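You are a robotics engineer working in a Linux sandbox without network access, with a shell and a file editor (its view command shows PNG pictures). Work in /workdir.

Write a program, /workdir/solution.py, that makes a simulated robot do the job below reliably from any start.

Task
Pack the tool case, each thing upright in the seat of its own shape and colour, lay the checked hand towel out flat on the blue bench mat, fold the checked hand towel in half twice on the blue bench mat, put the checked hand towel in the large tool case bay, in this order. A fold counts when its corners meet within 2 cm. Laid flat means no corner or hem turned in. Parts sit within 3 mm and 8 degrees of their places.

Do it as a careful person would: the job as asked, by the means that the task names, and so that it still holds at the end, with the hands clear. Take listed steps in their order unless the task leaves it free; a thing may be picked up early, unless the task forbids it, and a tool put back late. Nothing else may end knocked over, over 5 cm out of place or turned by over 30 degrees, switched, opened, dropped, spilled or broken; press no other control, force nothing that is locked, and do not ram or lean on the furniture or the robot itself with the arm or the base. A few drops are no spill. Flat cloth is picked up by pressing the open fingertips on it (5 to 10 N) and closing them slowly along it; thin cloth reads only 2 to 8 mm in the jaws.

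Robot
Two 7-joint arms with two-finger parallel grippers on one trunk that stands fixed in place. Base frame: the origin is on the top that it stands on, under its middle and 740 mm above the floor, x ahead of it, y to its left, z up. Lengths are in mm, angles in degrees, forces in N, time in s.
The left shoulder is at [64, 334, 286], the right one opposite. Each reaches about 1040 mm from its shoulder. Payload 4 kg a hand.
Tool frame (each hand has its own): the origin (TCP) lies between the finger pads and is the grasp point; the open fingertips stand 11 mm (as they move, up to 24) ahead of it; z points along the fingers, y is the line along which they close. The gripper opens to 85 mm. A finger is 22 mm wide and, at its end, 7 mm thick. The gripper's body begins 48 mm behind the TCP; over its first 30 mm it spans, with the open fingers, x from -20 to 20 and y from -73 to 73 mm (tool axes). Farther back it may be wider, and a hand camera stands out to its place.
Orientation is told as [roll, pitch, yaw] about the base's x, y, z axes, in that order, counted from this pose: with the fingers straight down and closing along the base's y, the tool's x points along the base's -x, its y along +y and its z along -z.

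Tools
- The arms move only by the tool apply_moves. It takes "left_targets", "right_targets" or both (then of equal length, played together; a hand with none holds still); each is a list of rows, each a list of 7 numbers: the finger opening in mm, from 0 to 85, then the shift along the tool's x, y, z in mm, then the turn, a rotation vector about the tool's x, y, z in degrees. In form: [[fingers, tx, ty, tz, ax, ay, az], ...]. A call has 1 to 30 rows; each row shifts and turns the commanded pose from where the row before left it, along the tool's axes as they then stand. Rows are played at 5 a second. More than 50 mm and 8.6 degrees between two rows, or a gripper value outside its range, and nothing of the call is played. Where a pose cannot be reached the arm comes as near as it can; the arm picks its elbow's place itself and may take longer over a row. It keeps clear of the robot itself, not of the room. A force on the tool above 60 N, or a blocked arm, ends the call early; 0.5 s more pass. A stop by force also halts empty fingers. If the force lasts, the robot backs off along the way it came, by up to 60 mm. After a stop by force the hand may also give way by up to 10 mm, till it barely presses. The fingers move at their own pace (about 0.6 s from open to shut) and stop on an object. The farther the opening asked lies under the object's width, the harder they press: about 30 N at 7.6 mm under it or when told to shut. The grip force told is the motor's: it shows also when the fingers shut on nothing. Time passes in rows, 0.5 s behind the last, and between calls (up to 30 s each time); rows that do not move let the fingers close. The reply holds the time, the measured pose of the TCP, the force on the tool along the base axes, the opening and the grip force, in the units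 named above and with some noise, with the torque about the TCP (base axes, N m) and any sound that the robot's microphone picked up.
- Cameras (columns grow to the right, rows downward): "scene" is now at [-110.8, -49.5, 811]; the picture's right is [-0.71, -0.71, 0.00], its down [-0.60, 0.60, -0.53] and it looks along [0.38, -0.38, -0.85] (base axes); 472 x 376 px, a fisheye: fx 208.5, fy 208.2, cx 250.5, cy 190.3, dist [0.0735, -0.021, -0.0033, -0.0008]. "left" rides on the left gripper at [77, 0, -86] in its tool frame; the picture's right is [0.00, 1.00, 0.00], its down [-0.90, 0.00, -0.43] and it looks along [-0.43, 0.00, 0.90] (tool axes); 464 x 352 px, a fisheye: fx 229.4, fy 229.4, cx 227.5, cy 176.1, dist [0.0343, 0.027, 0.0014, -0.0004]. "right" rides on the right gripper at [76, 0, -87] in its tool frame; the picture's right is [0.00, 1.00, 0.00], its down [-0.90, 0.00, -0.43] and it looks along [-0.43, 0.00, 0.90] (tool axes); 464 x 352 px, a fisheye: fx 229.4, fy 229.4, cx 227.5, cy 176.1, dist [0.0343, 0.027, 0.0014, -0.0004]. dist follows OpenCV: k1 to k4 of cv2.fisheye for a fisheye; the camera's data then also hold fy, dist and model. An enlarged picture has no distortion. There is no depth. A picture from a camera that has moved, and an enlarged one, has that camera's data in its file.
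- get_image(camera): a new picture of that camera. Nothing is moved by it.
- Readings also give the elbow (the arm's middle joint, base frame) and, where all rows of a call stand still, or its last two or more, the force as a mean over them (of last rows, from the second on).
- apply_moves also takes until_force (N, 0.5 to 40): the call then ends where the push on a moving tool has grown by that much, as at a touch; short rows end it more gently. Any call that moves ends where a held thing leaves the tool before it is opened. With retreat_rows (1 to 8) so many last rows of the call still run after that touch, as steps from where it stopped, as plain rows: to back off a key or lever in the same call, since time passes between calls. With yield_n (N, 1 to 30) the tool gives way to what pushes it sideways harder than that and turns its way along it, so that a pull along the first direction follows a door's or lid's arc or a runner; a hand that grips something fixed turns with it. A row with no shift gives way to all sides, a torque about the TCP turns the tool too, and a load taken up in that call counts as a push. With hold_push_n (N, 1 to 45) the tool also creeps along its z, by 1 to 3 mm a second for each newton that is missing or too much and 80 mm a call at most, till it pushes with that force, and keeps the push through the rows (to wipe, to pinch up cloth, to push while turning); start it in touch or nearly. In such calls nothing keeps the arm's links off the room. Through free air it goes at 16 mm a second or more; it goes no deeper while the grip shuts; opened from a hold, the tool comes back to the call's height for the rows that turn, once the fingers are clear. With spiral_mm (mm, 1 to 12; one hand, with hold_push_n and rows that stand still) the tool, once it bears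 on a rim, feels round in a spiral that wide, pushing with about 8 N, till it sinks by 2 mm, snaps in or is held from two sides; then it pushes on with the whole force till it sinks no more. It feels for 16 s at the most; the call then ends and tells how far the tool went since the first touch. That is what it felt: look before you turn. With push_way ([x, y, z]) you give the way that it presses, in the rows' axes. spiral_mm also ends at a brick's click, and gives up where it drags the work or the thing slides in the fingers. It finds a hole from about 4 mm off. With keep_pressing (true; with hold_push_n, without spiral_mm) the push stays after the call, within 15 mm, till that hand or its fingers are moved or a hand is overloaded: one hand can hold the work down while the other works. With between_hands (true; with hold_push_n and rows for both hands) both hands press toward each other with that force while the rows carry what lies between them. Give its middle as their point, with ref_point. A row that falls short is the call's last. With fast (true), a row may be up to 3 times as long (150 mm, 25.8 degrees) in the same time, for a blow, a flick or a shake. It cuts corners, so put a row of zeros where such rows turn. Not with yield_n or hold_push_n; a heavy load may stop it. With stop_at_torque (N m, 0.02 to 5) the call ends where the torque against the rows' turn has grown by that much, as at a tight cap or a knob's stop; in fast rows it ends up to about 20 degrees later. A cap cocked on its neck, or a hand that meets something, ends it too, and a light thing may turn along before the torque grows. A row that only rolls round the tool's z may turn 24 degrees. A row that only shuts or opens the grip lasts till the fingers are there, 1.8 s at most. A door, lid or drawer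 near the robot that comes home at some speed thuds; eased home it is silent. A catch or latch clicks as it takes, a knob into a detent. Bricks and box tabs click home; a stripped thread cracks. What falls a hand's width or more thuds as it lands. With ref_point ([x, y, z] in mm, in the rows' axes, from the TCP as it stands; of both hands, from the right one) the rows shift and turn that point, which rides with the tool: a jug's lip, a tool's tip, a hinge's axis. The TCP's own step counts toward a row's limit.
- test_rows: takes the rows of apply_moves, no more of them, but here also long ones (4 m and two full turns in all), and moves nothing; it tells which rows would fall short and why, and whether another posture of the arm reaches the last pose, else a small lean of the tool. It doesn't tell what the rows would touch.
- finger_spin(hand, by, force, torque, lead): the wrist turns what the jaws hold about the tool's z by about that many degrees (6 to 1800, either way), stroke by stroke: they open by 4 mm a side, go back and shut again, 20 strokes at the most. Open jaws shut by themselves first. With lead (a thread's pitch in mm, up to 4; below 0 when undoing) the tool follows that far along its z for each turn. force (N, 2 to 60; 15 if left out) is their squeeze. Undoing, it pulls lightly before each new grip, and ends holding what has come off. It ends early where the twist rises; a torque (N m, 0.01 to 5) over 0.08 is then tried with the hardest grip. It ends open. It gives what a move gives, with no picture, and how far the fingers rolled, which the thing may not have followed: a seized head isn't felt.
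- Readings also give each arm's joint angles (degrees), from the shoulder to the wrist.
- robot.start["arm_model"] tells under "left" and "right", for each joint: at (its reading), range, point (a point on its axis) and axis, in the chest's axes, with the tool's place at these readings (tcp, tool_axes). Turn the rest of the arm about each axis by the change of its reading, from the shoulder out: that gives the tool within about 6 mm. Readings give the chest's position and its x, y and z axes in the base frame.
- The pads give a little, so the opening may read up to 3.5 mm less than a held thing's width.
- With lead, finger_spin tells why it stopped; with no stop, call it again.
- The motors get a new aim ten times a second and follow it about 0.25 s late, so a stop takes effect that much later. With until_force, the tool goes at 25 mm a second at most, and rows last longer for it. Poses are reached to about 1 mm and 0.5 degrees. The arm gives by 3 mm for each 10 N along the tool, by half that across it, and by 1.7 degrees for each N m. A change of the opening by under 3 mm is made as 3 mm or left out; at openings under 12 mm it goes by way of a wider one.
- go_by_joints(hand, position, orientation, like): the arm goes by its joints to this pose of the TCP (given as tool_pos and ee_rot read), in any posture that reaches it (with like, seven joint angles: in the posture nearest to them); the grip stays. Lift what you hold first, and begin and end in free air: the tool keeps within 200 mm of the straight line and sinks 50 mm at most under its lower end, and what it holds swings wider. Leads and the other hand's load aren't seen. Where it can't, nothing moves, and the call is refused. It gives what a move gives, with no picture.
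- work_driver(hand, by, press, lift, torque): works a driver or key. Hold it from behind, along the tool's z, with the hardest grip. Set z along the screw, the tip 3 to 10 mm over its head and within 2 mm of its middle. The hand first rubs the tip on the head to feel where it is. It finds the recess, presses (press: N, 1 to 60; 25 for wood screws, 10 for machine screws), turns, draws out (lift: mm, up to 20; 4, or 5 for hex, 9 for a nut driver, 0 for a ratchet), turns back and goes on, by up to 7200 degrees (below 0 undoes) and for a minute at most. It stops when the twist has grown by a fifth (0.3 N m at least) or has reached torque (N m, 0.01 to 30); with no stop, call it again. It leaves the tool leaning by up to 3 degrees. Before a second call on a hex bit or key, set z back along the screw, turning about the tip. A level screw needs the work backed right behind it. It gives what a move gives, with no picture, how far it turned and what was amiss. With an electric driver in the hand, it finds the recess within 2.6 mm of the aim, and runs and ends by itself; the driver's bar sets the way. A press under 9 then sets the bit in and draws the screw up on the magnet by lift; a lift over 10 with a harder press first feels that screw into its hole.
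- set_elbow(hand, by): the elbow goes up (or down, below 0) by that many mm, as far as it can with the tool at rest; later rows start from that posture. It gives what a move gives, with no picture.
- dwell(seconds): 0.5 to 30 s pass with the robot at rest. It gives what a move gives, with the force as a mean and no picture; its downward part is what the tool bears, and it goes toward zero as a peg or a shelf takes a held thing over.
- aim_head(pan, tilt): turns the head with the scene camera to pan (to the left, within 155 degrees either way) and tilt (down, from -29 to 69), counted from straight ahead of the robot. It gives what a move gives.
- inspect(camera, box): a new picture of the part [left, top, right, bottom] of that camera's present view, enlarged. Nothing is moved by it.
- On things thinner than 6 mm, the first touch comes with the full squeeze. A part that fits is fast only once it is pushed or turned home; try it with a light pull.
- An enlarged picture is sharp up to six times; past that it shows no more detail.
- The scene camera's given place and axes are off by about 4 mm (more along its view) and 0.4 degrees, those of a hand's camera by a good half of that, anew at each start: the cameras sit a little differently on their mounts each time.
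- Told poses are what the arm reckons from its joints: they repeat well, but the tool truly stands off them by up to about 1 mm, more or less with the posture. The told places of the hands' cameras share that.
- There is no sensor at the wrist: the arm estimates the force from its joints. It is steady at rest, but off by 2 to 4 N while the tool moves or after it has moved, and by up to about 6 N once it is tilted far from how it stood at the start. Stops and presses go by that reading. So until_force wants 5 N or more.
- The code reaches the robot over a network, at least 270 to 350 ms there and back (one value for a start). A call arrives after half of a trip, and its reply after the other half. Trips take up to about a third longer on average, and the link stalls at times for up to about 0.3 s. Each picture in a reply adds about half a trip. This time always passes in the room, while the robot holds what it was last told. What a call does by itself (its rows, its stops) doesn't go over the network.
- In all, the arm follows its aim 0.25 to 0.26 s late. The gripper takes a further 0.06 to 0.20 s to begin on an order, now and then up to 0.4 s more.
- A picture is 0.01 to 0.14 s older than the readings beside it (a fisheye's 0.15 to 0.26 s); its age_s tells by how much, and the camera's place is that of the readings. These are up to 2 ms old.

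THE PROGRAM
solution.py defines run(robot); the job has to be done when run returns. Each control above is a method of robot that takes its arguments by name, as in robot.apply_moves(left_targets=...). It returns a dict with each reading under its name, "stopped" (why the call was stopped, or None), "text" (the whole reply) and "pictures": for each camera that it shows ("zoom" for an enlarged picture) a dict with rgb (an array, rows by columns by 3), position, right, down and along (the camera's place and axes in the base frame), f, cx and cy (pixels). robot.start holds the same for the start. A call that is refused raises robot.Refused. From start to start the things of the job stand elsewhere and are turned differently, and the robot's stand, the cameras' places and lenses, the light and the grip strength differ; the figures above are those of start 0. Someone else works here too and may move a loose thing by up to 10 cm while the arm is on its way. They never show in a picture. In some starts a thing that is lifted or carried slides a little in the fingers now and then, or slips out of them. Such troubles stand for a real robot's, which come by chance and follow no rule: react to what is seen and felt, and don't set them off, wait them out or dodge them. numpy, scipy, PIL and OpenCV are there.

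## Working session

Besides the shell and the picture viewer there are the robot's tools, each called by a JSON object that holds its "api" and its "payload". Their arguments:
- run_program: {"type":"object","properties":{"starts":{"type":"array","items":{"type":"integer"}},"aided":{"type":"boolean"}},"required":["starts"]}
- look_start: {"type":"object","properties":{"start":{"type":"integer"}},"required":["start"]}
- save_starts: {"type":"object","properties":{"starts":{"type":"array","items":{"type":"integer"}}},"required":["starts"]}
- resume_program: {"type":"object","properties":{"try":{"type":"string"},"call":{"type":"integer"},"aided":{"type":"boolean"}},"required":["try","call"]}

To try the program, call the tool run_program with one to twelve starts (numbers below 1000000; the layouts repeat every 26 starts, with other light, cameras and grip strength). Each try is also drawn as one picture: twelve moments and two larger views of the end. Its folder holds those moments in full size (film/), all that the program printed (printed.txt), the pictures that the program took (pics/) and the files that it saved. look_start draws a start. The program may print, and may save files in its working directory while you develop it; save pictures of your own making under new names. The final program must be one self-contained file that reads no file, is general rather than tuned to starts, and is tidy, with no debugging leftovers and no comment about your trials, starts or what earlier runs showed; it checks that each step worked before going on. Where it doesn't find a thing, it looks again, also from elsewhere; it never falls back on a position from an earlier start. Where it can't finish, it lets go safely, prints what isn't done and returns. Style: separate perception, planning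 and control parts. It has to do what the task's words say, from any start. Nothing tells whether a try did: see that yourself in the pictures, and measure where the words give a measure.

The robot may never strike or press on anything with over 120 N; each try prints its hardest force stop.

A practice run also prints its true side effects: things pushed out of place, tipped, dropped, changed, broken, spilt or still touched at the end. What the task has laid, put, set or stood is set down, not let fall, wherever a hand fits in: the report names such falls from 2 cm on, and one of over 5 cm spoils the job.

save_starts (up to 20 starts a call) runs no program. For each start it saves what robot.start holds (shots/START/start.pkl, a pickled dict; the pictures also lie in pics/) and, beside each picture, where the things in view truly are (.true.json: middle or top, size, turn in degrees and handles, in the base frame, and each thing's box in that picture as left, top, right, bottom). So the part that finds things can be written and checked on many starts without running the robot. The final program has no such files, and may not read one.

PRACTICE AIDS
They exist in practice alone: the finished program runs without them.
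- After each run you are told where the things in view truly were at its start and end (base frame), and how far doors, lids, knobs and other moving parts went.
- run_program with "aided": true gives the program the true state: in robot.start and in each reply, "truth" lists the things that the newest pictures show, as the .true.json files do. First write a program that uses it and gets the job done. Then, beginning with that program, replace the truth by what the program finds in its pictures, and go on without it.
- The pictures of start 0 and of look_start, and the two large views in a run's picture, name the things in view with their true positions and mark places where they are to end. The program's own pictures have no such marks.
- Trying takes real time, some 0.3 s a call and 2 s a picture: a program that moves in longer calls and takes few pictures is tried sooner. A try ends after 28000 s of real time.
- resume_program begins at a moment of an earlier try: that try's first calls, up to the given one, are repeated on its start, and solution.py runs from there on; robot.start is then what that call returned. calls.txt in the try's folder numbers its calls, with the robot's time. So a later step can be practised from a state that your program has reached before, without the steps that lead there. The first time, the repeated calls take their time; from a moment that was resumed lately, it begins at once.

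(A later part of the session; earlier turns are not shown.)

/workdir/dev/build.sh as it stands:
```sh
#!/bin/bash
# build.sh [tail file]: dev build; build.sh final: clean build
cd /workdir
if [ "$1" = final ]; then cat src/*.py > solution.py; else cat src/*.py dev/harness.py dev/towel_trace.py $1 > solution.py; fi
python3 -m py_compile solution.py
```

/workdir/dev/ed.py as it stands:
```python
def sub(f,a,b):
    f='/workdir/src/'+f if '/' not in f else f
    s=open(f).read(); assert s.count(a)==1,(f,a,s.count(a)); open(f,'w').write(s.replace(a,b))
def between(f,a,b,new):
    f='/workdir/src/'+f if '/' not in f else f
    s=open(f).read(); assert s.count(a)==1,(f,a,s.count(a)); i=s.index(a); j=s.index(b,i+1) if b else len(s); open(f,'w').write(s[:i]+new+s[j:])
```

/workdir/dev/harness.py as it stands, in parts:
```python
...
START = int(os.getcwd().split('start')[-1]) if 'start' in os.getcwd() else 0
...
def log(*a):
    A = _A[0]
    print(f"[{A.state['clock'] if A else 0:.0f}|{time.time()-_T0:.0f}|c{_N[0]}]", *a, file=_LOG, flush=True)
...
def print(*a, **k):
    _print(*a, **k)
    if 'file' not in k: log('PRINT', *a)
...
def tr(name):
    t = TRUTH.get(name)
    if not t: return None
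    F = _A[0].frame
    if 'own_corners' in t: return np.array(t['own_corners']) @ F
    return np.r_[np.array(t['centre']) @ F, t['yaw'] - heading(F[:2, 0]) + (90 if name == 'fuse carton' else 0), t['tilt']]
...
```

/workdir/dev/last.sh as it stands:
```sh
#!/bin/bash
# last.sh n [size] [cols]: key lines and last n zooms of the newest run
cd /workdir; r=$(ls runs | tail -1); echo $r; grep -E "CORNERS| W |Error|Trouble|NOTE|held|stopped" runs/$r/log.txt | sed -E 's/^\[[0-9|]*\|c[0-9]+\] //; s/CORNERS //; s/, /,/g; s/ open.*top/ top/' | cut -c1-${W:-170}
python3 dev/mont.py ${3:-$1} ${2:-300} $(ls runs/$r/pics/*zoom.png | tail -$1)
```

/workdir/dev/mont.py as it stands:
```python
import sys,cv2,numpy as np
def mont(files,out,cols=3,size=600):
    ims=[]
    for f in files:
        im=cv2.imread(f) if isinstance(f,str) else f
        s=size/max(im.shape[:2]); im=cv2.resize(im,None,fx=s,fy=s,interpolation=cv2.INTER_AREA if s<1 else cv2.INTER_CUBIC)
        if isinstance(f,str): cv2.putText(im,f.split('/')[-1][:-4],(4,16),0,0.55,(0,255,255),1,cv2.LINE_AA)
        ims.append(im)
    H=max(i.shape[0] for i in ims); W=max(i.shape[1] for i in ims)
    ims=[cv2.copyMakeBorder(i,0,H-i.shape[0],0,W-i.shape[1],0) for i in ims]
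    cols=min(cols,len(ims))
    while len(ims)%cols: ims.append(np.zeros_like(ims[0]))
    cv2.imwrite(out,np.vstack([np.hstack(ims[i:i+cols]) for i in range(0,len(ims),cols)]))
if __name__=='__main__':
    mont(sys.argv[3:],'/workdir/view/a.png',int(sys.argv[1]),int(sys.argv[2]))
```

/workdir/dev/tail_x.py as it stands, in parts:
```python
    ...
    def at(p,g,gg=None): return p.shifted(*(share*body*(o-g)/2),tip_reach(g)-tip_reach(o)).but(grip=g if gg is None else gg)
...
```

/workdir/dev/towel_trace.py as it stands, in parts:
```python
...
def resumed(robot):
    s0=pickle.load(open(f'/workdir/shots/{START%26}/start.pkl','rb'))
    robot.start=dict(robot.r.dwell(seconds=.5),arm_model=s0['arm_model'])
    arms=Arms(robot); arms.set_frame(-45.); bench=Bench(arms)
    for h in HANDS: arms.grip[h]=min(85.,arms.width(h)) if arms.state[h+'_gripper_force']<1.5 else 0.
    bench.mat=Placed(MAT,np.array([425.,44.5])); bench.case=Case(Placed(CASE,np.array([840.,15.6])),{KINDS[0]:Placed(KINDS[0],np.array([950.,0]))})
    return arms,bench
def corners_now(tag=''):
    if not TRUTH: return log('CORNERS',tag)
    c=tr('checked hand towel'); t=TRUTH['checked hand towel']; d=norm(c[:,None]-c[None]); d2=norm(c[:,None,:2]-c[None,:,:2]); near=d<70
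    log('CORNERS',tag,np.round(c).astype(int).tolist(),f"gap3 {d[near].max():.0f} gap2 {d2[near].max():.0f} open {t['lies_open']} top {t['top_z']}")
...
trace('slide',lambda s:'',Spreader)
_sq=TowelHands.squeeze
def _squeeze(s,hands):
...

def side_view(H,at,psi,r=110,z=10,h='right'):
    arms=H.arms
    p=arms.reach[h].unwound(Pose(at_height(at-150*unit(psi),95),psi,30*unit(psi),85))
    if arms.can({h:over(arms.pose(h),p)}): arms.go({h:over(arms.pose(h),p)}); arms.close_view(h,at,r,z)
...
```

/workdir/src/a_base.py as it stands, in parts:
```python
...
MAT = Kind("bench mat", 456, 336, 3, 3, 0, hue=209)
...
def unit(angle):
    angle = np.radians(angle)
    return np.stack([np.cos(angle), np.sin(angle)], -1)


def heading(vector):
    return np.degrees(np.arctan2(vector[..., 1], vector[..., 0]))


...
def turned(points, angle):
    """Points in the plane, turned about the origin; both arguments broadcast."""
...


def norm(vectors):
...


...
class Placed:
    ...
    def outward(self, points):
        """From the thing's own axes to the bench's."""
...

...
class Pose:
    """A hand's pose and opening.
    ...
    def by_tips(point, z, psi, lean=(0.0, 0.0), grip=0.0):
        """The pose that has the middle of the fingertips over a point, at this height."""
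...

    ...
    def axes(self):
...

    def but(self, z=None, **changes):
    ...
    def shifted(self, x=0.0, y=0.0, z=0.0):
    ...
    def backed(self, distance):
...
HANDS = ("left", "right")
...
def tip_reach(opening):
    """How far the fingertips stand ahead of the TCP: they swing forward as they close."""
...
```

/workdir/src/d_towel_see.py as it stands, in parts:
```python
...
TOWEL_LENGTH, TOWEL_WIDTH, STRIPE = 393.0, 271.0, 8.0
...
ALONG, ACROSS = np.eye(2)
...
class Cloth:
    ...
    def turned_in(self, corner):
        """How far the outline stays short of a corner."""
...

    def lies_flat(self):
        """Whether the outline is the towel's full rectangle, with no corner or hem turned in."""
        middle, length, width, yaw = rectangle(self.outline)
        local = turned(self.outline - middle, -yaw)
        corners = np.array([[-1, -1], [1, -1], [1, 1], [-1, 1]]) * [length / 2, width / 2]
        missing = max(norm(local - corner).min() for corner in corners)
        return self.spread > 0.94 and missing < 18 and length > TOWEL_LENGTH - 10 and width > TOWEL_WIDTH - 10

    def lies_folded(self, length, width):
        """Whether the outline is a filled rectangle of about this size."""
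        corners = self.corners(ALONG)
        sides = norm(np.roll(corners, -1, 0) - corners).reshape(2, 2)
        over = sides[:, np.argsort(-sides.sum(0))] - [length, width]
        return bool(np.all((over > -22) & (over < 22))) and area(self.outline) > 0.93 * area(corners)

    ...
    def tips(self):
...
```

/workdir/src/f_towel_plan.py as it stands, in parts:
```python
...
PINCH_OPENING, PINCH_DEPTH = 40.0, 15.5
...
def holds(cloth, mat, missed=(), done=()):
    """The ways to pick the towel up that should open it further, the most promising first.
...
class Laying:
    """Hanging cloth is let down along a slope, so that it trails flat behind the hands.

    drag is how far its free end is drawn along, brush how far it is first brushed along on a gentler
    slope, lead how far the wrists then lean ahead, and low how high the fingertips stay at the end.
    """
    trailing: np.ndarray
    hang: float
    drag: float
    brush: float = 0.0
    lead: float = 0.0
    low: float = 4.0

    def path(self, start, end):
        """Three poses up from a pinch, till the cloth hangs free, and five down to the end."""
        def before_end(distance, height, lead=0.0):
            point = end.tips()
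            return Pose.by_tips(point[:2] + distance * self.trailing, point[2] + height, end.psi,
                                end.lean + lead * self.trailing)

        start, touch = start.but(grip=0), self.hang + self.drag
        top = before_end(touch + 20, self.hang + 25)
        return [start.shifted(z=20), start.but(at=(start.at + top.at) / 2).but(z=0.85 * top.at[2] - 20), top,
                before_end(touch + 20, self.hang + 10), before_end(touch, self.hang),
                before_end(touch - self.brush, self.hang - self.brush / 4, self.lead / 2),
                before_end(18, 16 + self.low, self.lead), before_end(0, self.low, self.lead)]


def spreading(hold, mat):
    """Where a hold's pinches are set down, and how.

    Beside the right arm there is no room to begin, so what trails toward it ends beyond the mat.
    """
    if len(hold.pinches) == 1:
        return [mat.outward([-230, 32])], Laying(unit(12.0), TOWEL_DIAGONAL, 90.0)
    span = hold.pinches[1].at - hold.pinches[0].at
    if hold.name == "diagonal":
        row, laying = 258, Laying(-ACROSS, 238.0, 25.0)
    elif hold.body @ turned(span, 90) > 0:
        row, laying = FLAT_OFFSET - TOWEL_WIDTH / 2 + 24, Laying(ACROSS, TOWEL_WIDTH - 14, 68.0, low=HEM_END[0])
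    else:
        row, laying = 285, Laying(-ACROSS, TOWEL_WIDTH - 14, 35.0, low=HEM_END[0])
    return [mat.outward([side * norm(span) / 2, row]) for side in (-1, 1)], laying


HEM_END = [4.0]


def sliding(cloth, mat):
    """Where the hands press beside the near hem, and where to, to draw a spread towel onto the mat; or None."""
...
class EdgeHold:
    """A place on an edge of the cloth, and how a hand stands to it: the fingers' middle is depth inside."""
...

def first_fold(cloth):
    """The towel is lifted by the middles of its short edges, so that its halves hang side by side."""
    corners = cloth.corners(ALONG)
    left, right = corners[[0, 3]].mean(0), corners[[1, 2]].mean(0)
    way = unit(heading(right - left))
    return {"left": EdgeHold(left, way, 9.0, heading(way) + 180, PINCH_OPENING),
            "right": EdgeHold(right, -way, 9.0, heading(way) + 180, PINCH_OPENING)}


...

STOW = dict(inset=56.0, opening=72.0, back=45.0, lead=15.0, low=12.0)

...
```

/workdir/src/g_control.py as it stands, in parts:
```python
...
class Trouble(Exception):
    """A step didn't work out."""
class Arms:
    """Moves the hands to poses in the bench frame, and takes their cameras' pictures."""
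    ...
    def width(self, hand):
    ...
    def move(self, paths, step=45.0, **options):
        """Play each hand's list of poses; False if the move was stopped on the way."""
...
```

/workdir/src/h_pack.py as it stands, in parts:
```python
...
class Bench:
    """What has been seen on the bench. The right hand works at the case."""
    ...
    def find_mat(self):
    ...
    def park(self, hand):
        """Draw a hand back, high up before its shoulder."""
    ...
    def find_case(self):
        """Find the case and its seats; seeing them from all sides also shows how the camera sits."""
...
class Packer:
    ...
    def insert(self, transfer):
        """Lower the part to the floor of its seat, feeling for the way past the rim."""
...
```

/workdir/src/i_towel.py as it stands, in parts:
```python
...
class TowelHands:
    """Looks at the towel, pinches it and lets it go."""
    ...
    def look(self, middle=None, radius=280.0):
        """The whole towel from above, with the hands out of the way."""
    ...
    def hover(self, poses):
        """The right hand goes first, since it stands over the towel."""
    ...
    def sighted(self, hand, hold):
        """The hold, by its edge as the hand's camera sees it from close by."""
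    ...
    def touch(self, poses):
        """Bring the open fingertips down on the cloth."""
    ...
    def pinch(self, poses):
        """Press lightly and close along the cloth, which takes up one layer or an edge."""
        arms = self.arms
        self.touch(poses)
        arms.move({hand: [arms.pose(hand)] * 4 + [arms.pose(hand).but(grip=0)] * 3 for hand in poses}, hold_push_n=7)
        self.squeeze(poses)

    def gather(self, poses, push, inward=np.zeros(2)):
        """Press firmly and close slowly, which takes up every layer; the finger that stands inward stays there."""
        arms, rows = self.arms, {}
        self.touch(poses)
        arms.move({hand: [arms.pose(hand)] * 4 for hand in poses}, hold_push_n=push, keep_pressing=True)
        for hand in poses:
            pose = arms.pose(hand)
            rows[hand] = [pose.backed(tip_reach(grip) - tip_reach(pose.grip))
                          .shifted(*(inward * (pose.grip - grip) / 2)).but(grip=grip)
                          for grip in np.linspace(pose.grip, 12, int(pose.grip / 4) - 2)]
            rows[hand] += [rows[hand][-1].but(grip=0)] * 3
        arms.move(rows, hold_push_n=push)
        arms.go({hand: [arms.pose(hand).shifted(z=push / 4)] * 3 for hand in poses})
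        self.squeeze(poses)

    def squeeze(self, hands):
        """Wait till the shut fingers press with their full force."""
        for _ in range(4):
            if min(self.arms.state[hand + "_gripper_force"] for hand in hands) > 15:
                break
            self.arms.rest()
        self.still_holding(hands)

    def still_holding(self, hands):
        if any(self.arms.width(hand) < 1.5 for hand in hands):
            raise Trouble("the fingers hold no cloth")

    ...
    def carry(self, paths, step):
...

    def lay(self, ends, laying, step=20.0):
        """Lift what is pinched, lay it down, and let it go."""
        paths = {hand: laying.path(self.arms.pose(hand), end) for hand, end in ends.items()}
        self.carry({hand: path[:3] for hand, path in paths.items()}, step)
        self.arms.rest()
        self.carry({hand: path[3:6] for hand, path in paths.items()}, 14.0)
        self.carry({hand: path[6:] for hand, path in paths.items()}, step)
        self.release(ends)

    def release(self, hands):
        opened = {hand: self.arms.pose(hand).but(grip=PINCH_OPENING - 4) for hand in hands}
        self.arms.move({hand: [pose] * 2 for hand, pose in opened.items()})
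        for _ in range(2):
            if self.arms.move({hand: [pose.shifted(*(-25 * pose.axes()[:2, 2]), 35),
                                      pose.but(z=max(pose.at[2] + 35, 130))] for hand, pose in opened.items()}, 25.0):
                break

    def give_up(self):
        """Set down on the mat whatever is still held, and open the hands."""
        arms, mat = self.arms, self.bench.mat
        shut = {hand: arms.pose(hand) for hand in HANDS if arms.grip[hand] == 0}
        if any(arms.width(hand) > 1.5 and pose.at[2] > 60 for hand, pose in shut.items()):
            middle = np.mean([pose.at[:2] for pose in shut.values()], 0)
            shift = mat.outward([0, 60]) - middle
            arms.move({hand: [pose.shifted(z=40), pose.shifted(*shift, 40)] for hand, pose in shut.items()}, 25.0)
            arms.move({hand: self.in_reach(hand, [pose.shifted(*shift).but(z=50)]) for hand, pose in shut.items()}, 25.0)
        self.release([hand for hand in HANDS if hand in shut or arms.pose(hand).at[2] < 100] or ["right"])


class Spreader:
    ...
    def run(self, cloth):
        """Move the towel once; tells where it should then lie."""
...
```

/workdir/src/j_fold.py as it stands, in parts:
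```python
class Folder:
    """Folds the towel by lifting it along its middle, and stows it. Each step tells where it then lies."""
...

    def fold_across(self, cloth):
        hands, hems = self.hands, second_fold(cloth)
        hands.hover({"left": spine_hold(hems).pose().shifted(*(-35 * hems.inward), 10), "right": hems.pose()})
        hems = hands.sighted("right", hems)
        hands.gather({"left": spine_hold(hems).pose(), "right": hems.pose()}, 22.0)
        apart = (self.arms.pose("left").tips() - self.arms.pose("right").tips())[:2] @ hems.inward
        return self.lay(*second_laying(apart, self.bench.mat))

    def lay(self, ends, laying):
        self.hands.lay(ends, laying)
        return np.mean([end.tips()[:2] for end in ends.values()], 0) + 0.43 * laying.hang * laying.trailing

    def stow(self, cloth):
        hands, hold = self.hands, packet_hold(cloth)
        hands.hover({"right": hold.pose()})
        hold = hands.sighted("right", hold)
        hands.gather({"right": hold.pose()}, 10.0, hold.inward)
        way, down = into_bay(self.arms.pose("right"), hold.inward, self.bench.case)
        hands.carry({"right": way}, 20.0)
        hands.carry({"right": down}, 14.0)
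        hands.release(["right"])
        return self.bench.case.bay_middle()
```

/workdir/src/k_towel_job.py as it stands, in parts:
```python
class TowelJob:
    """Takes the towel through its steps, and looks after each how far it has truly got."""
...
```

```bash
cd /workdir; dev/last.sh 5
```

```text
103_start5
strip [[233,60,6],[228,66,4],[619,66,4],[622,59,4]] gap3 8 gap2 8 top 18.0
W pressed [(55.3,2.7),(36.7,0.6)] [[427,183,9],[424,77,6]]
W left shut [(6.8,8.4),(36.7,0.1)] [[427,179,10],[424,77,6]]
W left up [(4.0,2.9),(36.7,0.3)] [[425,164,54],[424,77,6]]
tent [[235,88,7],[231,93,4],[614,90,4],[618,89,5]] gap3 7 gap2 6 top 65.0
W right shut [(4.0,2.2),(4.0,22.4)] [[425,164,54],[424,78,6]]
W level [(4.0,2.0),(4.0,22.0)] [[427,178,65],[424,78,57]]
W top [(2.9,21.8),(4.0,22.1)] [[510,178,223],[508,72,217]]
top [[475,58,47],[484,63,41],[523,42,47],[550,52,48]] gap3 67 gap2 67 top 237.0
brushed [[426,57,5],[453,64,4],[451,47,6],[462,47,9]] gap3 37 gap2 37 top 194.0
down [[413,57,4],[431,64,4],[427,45,4],[429,45,6]] gap3 19 gap2 19 top 30.0
packet [[413,57,4],[431,64,4],[427,45,4],[429,45,6]] gap3 20 gap2 20 top 19.0
```

View /workdir/view/a.png

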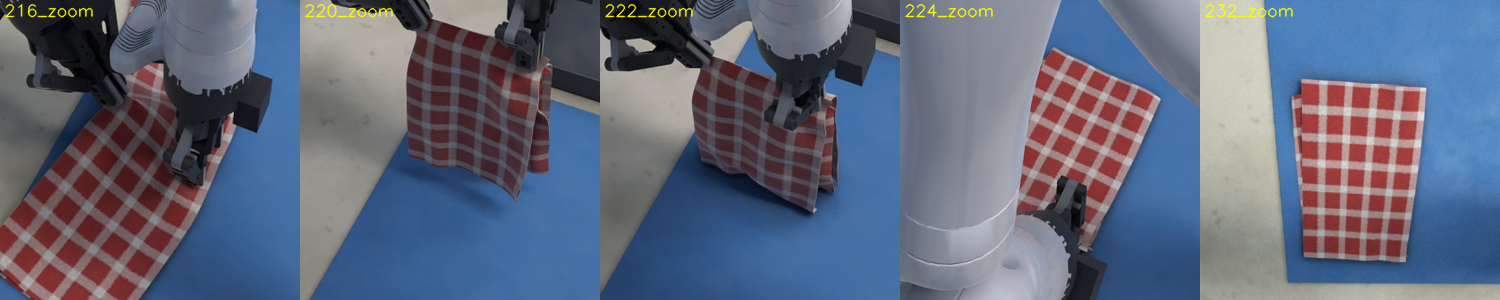

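```bash
cd /workdir; cp -r src old_src_103; cat dev/ed.py; python3 - <<'EOF'
import sys; sys.path.insert(0,'dev')
from ed import *
P='src/f_towel_plan.py'; I='src/i_towel.py'; J='src/j_fold.py'; D='src/d_towel_see.py'
sub(P,", low=HEM_END[0])\n    else",", low=10.0)\n    else"); sub(P,", low=HEM_END[0])",", low=10.0)"); sub(P,"HEM_END = [4.0]\n\n\n","")
sub(P,'''        top = before_end(touch + 20, self.hang + 25)
''','''        top = before_end(touch + 20, self.hang + self.clear)
''')
sub(P,"before_end(touch + 20, self.hang + 10), before_end(touch, self.hang),","before_end(touch + 20, self.hang + 0.4 * self.clear), before_end(touch, self.hang),")
sub(P,"    low: float = 4.0\n","    low: float = 4.0\n    clear: float = 25.0\n")
between(P,"def first_fold(cloth):","STOW = dict",'''FOLD_BIAS = 3.5  # the half that comes to lie below is given this much more, since it ends up short


def first_fold(cloth):
    """The towel is lifted by the middles of its short edges, so that its halves hang side by side."""
    corners = cloth.corners(ALONG)
    left, right = (corners[ends].mean(0) - FOLD_BIAS * ACROSS for ends in ([0, 3], [1, 2]))
    way = unit(heading(right - left))
    return {"left": EdgeHold(left, way, 11.0, heading(way) + 180, PINCH_OPENING),
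            "right": EdgeHold(right, -way, 11.0, heading(way) + 180, PINCH_OPENING)}


def first_laying(holds, mat):
    """The strip is laid with its fold on the far side."""
    half = norm(holds["right"].pose().at - holds["left"].pose().at) / 2
    ends = {hand: Pose.by_tips(mat.outward([side * half, 128]), MAT.height, 180.0) for hand, side in zip(HANDS, (-1, 1))}
    return ends, Laying(-ACROSS, (TOWEL_WIDTH - PINCH_OPENING) / 2, 60.0, 65.0, 30.0, 8.0)


def second_fold(cloth):
    """The strip is lifted by the middle of its hems; spine_hold tells the left hand's place."""
    corners = cloth.corners(ALONG)
    way = unit(heading(corners[1] - corners[0] + corners[2] - corners[3]))
    inward, middle = turned(way, 90), corners.mean(0) + FOLD_BIAS * way
    edge = middle + inward * ((corners[:2].mean(0) - middle) @ inward)
    return EdgeHold(edge, inward, 15.0, heading(way) + 270, PINCH_OPENING)


def spine_hold(hems):
    """The hold across the strip from its hems. The left wrist leans away, to leave the right hand room."""
    return replace(hems, depth=TOWEL_WIDTH / 2 - 14, lean=-30 * hems.inward)


def second_laying(apart, mat):
    """The packet is laid with its closed end toward the left arm."""
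    left = mat.outward([-175, 130])
    ends = {"left": Pose.by_tips(left, MAT.height + 5, 270.0, -30 * ACROSS),
            "right": Pose.by_tips(left - apart * ACROSS, MAT.height, 270.0)}
    return ends, Laying(ALONG, (TOWEL_LENGTH - PINCH_OPENING) / 2, 55.0, 60.0, 30.0, 9.0, 15.0)


''')
between(I,"    def gather(self, poses, push","    def squeeze(self",'''    def press(self, poses, push):
        """Pin the cloth under the open fingertips."""
        self.touch(poses)
        self.arms.move({hand: [self.arms.pose(hand)] * 4 for hand in poses}, hold_push_n=push, keep_pressing=True)

    def gather(self, hand, push, inward=np.zeros(2)):
        """Close the pressed fingers slowly; the finger that stands inward stays there."""
        pose = self.arms.pose(hand)
        rows = [pose.backed(tip_reach(grip) - tip_reach(pose.grip)).shifted(*(inward * (pose.grip - grip) / 2)).but(grip=grip)
                for grip in np.linspace(pose.grip, 12, int(pose.grip / 5) - 1)]
        self.arms.move({hand: rows + [rows[-1].but(grip=0)] * 3}, hold_push_n=push)
        self.still_holding([hand])

''')
sub(I,"        self.squeeze(poses)\n\n    def press","        self.still_holding(poses)\n\n    def press")
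between(I,"    def squeeze(self","    def still_holding",'')
between(I,"    def release(self, hands):","    def give_up",'''    def release(self, hands):
        """Open and withdraw; a leaning hand keeps its lower finger still, then draws it from under the cloth."""
        opening, leaving = {}, {}
        for hand in hands:
            pose = self.arms.pose(hand)
            _, across, along = pose.axes().T
            upper = across * np.clip(2.5 * across[2], -1, 1)
            opening[hand] = [pose.shifted(*(upper * grip / 2)).but(grip=grip) for grip in (17.0, 34.0, 34.0)]
            clear = opening[hand][-1].shifted(*(-35 * upper[:2] - 12 * along[:2]), 35 - 20 * norm(upper))
            leaving[hand] = [clear, clear.but(z=max(clear.at[2], 130))]
        self.arms.move(opening)
        for _ in range(2):
            if self.arms.move(leaving, 22.0):
                break

''')
between(J,"    def fold_across(self","    def lay(self",'''    def fold_across(self, cloth):
        """The fold is raised at the spine first: only then do both layers rise between the fingers at the hems."""
        arms, hands, hems, rise = self.arms, self.hands, second_fold(cloth), 55.0
        hands.hover({"left": spine_hold(hems).pose().shifted(*(-35 * hems.inward), 10), "right": hems.pose()})
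        hems = hands.sighted("right", hems)
        hands.press({"left": spine_hold(hems).pose(), "right": hems.pose()}, 11.0)
        apart = (arms.pose("left").tips() - arms.pose("right").tips())[:2] @ hems.inward
        hands.gather("left", 11.0)
        spine = arms.pose("left")
        inward = (np.sqrt(apart ** 2 - rise ** 2) - apart) * hems.inward
        hands.carry({"left": [spine.shifted(z=10), spine.shifted(*inward, rise)]}, 15.0)
        hands.gather("right", 11.0)
        hands.carry({"left": [spine.shifted(z=rise)], "right": [arms.pose("right").shifted(z=rise)]}, 15.0)
        if arms.width("right") < 3.5:
            raise Trouble("only one layer is in the fingers")
        return self.lay(*second_laying(apart, self.bench.mat))

''')
sub(J,'''        hands.gather({"right": hold.pose()}, 10.0, hold.inward)
''','''        hands.press({"right": hold.pose()}, 10.0)
        hands.gather("right", 10.0, hold.inward)
''')
sub(P,"STOW = dict(inset=56.0, opening=72.0, back=45.0, lead=15.0, low=12.0)","STOW = dict(inset=56.0, opening=72.0, back=62.0, lead=0.0, low=12.0)")
between(D,"    def lies_flat(self):","    def lies_folded",'''    def lies_flat(self):
        """Whether the outline is the towel's full rectangle, with no corner or hem turned in."""
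        if self.spread < 0.95:
            return False
        corners = self.corners(ALONG)
        short = [TOWEL_LENGTH, TOWEL_WIDTH] - norm(np.roll(corners, -1, 0) - corners).reshape(2, 2)
        return bool(np.all(short < [13, 5])) and max(self.turned_in(corner) for corner in corners) < 16

''')
EOF
python3 - <<'EOF'
import re
s=open('/workdir/dev/towel_trace.py').read()
a=s.index('_sq=TowelHands.squeeze'); b=s.index('def side_view')
s=s[:a]+'''def rel(tag):
    if TRUTH.get('checked hand towel'): log('AT',tag,np.round(tr('checked hand towel')).astype(int).tolist(),[(_A[0].width(h),round(_A[0].state[h+'_gripper_force'])) for h in HANDS])
def _after(name):
    f=getattr(TowelHands,name)
    def _w(s,*a,**k):
        try: return f(s,*a,**k)
        finally:
            g=sys._getframe(1); names=[]
            while g: names.append(g.f_code.co_name); g=g.f_back
            w=[n for n in names if n in('fold_lengthwise','fold_across','stow')]
            if w: rel(w[0][-6:]+' '+name)
    setattr(TowelHands,name,_w)
for _n in('pinch','gather','carry','release'): _after(_n)
'''+s[b:]
open('/workdir/dev/towel_trace.py','w').write(s)
EOF
cat > dev/tail_towel.py <<'EOF'
_sh=TowelJob.shows
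def _shows(s,c,k):
    o=_sh(s,c,k); q=c.corners(ALONG)
    if o or k>1: corners_now(f'step{k} {o} sides {norm(np.roll(q,-1,0)-q).round().astype(int).tolist()}')
    elif c.spread>.85 and TRUTH: t=tr('checked hand towel'); log('NEARLY',np.round(t).astype(int).tolist(),norm(np.roll(q,-1,0)-q).round().astype(int).tolist(),[round(c.turned_in(x)) for x in q],TRUTH['checked hand towel']['lies_open'])
    return o
TowelJob.shows=_shows
def begin(robot):
    arms=Arms(robot); bench=Bench(arms); bench.find_mat(); bench.park('left'); bench.find_case()
    return arms,bench
def dev(robot):
    arms,bench=begin(robot); J=TowelJob(bench); n=[0]; st=J.step
    def step(c):
        n[0]+=1
        if n[0]>12 and J.done==0: raise KeyError('enough')
        return st(c)
    J.step=step
    try: J.run()
    except (Trouble,KeyError) as t: print(t)
    print(J.done,n[0])
EOF
cat > dev/t_.py <<'EOF'
def dev(robot):
    arms,bench=resumed(robot); H=TowelHands(bench); F=Folder(H)
    c=H.look(np.array([425.,130]),220.); corners_now('strip')
    p=F.fold_across(c)
    c=H.look(p,140.); corners_now('packet')
    p=F.stow(c)
    c=H.look(p,140.); corners_now('bay')
EOF
sed -i 's/"CORNERS| W |/"CORNERS| W | AT |/' dev/last.sh; dev/build.sh dev/t_.py
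```

```text
def sub(f,a,b):
    f='/workdir/src/'+f if '/' not in f else f
    s=open(f).read(); assert s.count(a)==1,(f,a,s.count(a)); open(f,'w').write(s.replace(a,b))
def between(f,a,b,new):
    f='/workdir/src/'+f if '/' not in f else f
    s=open(f).read(); assert s.count(a)==1,(f,a,s.count(a)); i=s.index(a); j=s.index(b,i+1) if b else len(s); open(f,'w').write(s[:i]+new+s[j:])
```

{"api": "resume_program", "payload": {"try": "098_start11", "call": 189, "aided": true}}

```text
start 11: the program ran to its end; ended at 405 s after 18 calls; force stops 0; side effects: kit towel is still touched; picture: runs/104_start11/film.png
truly, at the start (base frame, mm): solder reel middle [158.0, -398.0, 15.0], turned -87.0 degrees; signal finder middle [244.0, -496.0, 17.0], turned -146.0 degrees; flux tin middle [294.0, -593.0, 11.0], turned 87.0 degrees; aerial splitter middle [350.0, -663.0, 14.0], turned 175.0 degrees; fuse carton middle [446.0, -667.0, 12.0], turned -23.0 degrees; tape roll middle [405.0, -725.0, 10.0], turned 139.0 degrees; meter battery middle [503.0, -777.0, 9.0], turned 119.0 degrees; power adaptor middle [574.0, -813.0, 23.0], turned 135.0 degrees; checked hand towel middle [736.0, -216.0, 22.0], its own corners [[737.0, -274.0, 1.0], [608.0, -202.0, 2.0], [688.0, -162.0, 14.0], [854.0, -257.0, 23.0]], 22% lying open; blue bench mat top [332.0, -269.0, 3.0], turned -45.0 degrees; large tool case bay top [552.0, -530.0, 5.0], turned -45.0 degrees
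truly, at the end (base frame, mm): solder reel middle [158.0, -398.0, 15.0], turned -87.0 degrees; signal finder middle [244.0, -496.0, 17.0], turned -146.0 degrees; aerial splitter middle [350.0, -663.0, 14.0], turned 175.0 degrees; fuse carton middle [446.0, -667.0, 12.0], turned -23.0 degrees; tape roll middle [405.0, -725.0, 10.0], turned 139.0 degrees; meter battery middle [503.0, -777.0, 9.0], turned 119.0 degrees; power adaptor middle [574.0, -813.0, 23.0], turned 135.0 degrees; checked hand towel middle [396.0, -202.0, 19.0], its own corners [[474.0, -367.0, 7.0], [450.0, -355.0, 6.0], [245.0, -113.0, 4.0], [253.0, -98.0, 4.0]], 42% lying open; blue bench mat top [332.0, -269.0, 3.0], turned -45.0 degrees; large tool case bay top [552.0, -530.0, 5.0], turned -45.0 degrees; phone charger middle [-35.0, -191.0, 24.0], turned -30.0 degrees; lamp starter middle [-7.0, -78.0, 17.0], turned -45.0 degrees; tool case middle [605.0, -583.0, 18.0], turned -45.0 degrees
e 1894, in fold_across
    raise Trouble("only one layer is in the fingers")
<run_path>.Trouble: only one layer is in the fingers
```

```bash
cd /workdir; dev/last.sh 5
```

```text
104_start11
strip [[619,64,6],[616,59,7],[219,79,4],[223,91,4]] gap3 13 gap2 13 top 29.0
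touch<press l [429.4 196.   29.5 267.2  -1.5 -29.7  40. ] e[-0.5  0.7  0.8  0.1] w38.8 gf0.0 F[ 0.6  1.3 -1.3] j[45,63,15,63,-46,70,-57] el282 r [423.6  76.9  28.8 267.  
AT across gather [[616,74,6],[613,71,10],[227,103,4],[229,106,4]] [(2.9,40),(39.1,1)]
AT across carry [[615,82,5],[612,79,9],[229,112,4],[232,115,4]] [(2.9,40),(39.1,1)]
AT across gather [[605,79,7],[589,74,8],[240,97,4],[235,113,4]] [(2.9,41),(4.4,7)]
AT across carry [[595,76,7],[569,67,6],[253,93,4],[248,110,4]] [(2.9,41),(2.1,41)]
    raise Trouble("only one layer is in the fingers")
<run_path>.Trouble: only one layer is in the fingers
```

View /workdir/view/a.png

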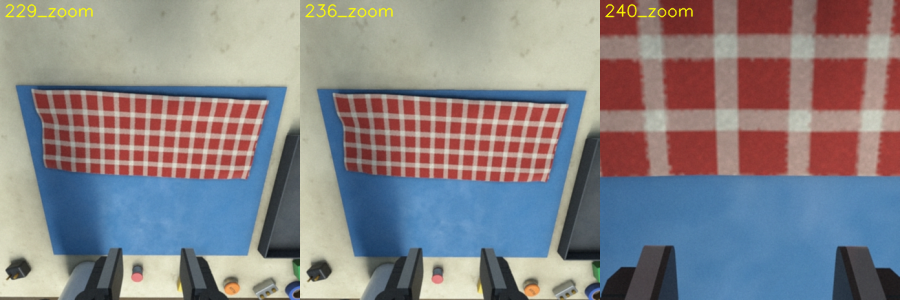

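```bash
cd /workdir; python3 - <<'EOF'
import sys; sys.path.insert(0,'dev')
from ed import *
P='src/f_towel_plan.py'; I='src/i_towel.py'; J='src/j_fold.py'
sub(I,'''        self.arms.move({hand: rows + [rows[-1].but(grip=0)] * 3}, hold_push_n=push)
''','''        self.arms.move({hand: [pose] * 3 + rows + [rows[-1].but(grip=0)] * 3}, hold_push_n=push)
''')
sub(J,'hands.gather("right", 11.0)','hands.gather("right", STOW["push"])')
sub(P,'heading(way) + 270, PINCH_OPENING)','heading(way) + 270, STOW["o2"])')
sub(P,'(TOWEL_LENGTH - PINCH_OPENING) / 2, 55.0','(TOWEL_LENGTH - STOW["o2"]) / 2, 55.0')
sub(P,'STOW = dict(','STOW = dict(push=20.0, o2=46.0, ')
sub('dev/tail_towel.py',"st=J.step\n","st=J.step\n    STOW.update(push=[20.,30.][START%2],o2=[40.,54.][START%4//2])\n")
EOF
dev/build.sh dev/tail_towel.py
```

```text
(no output)
```

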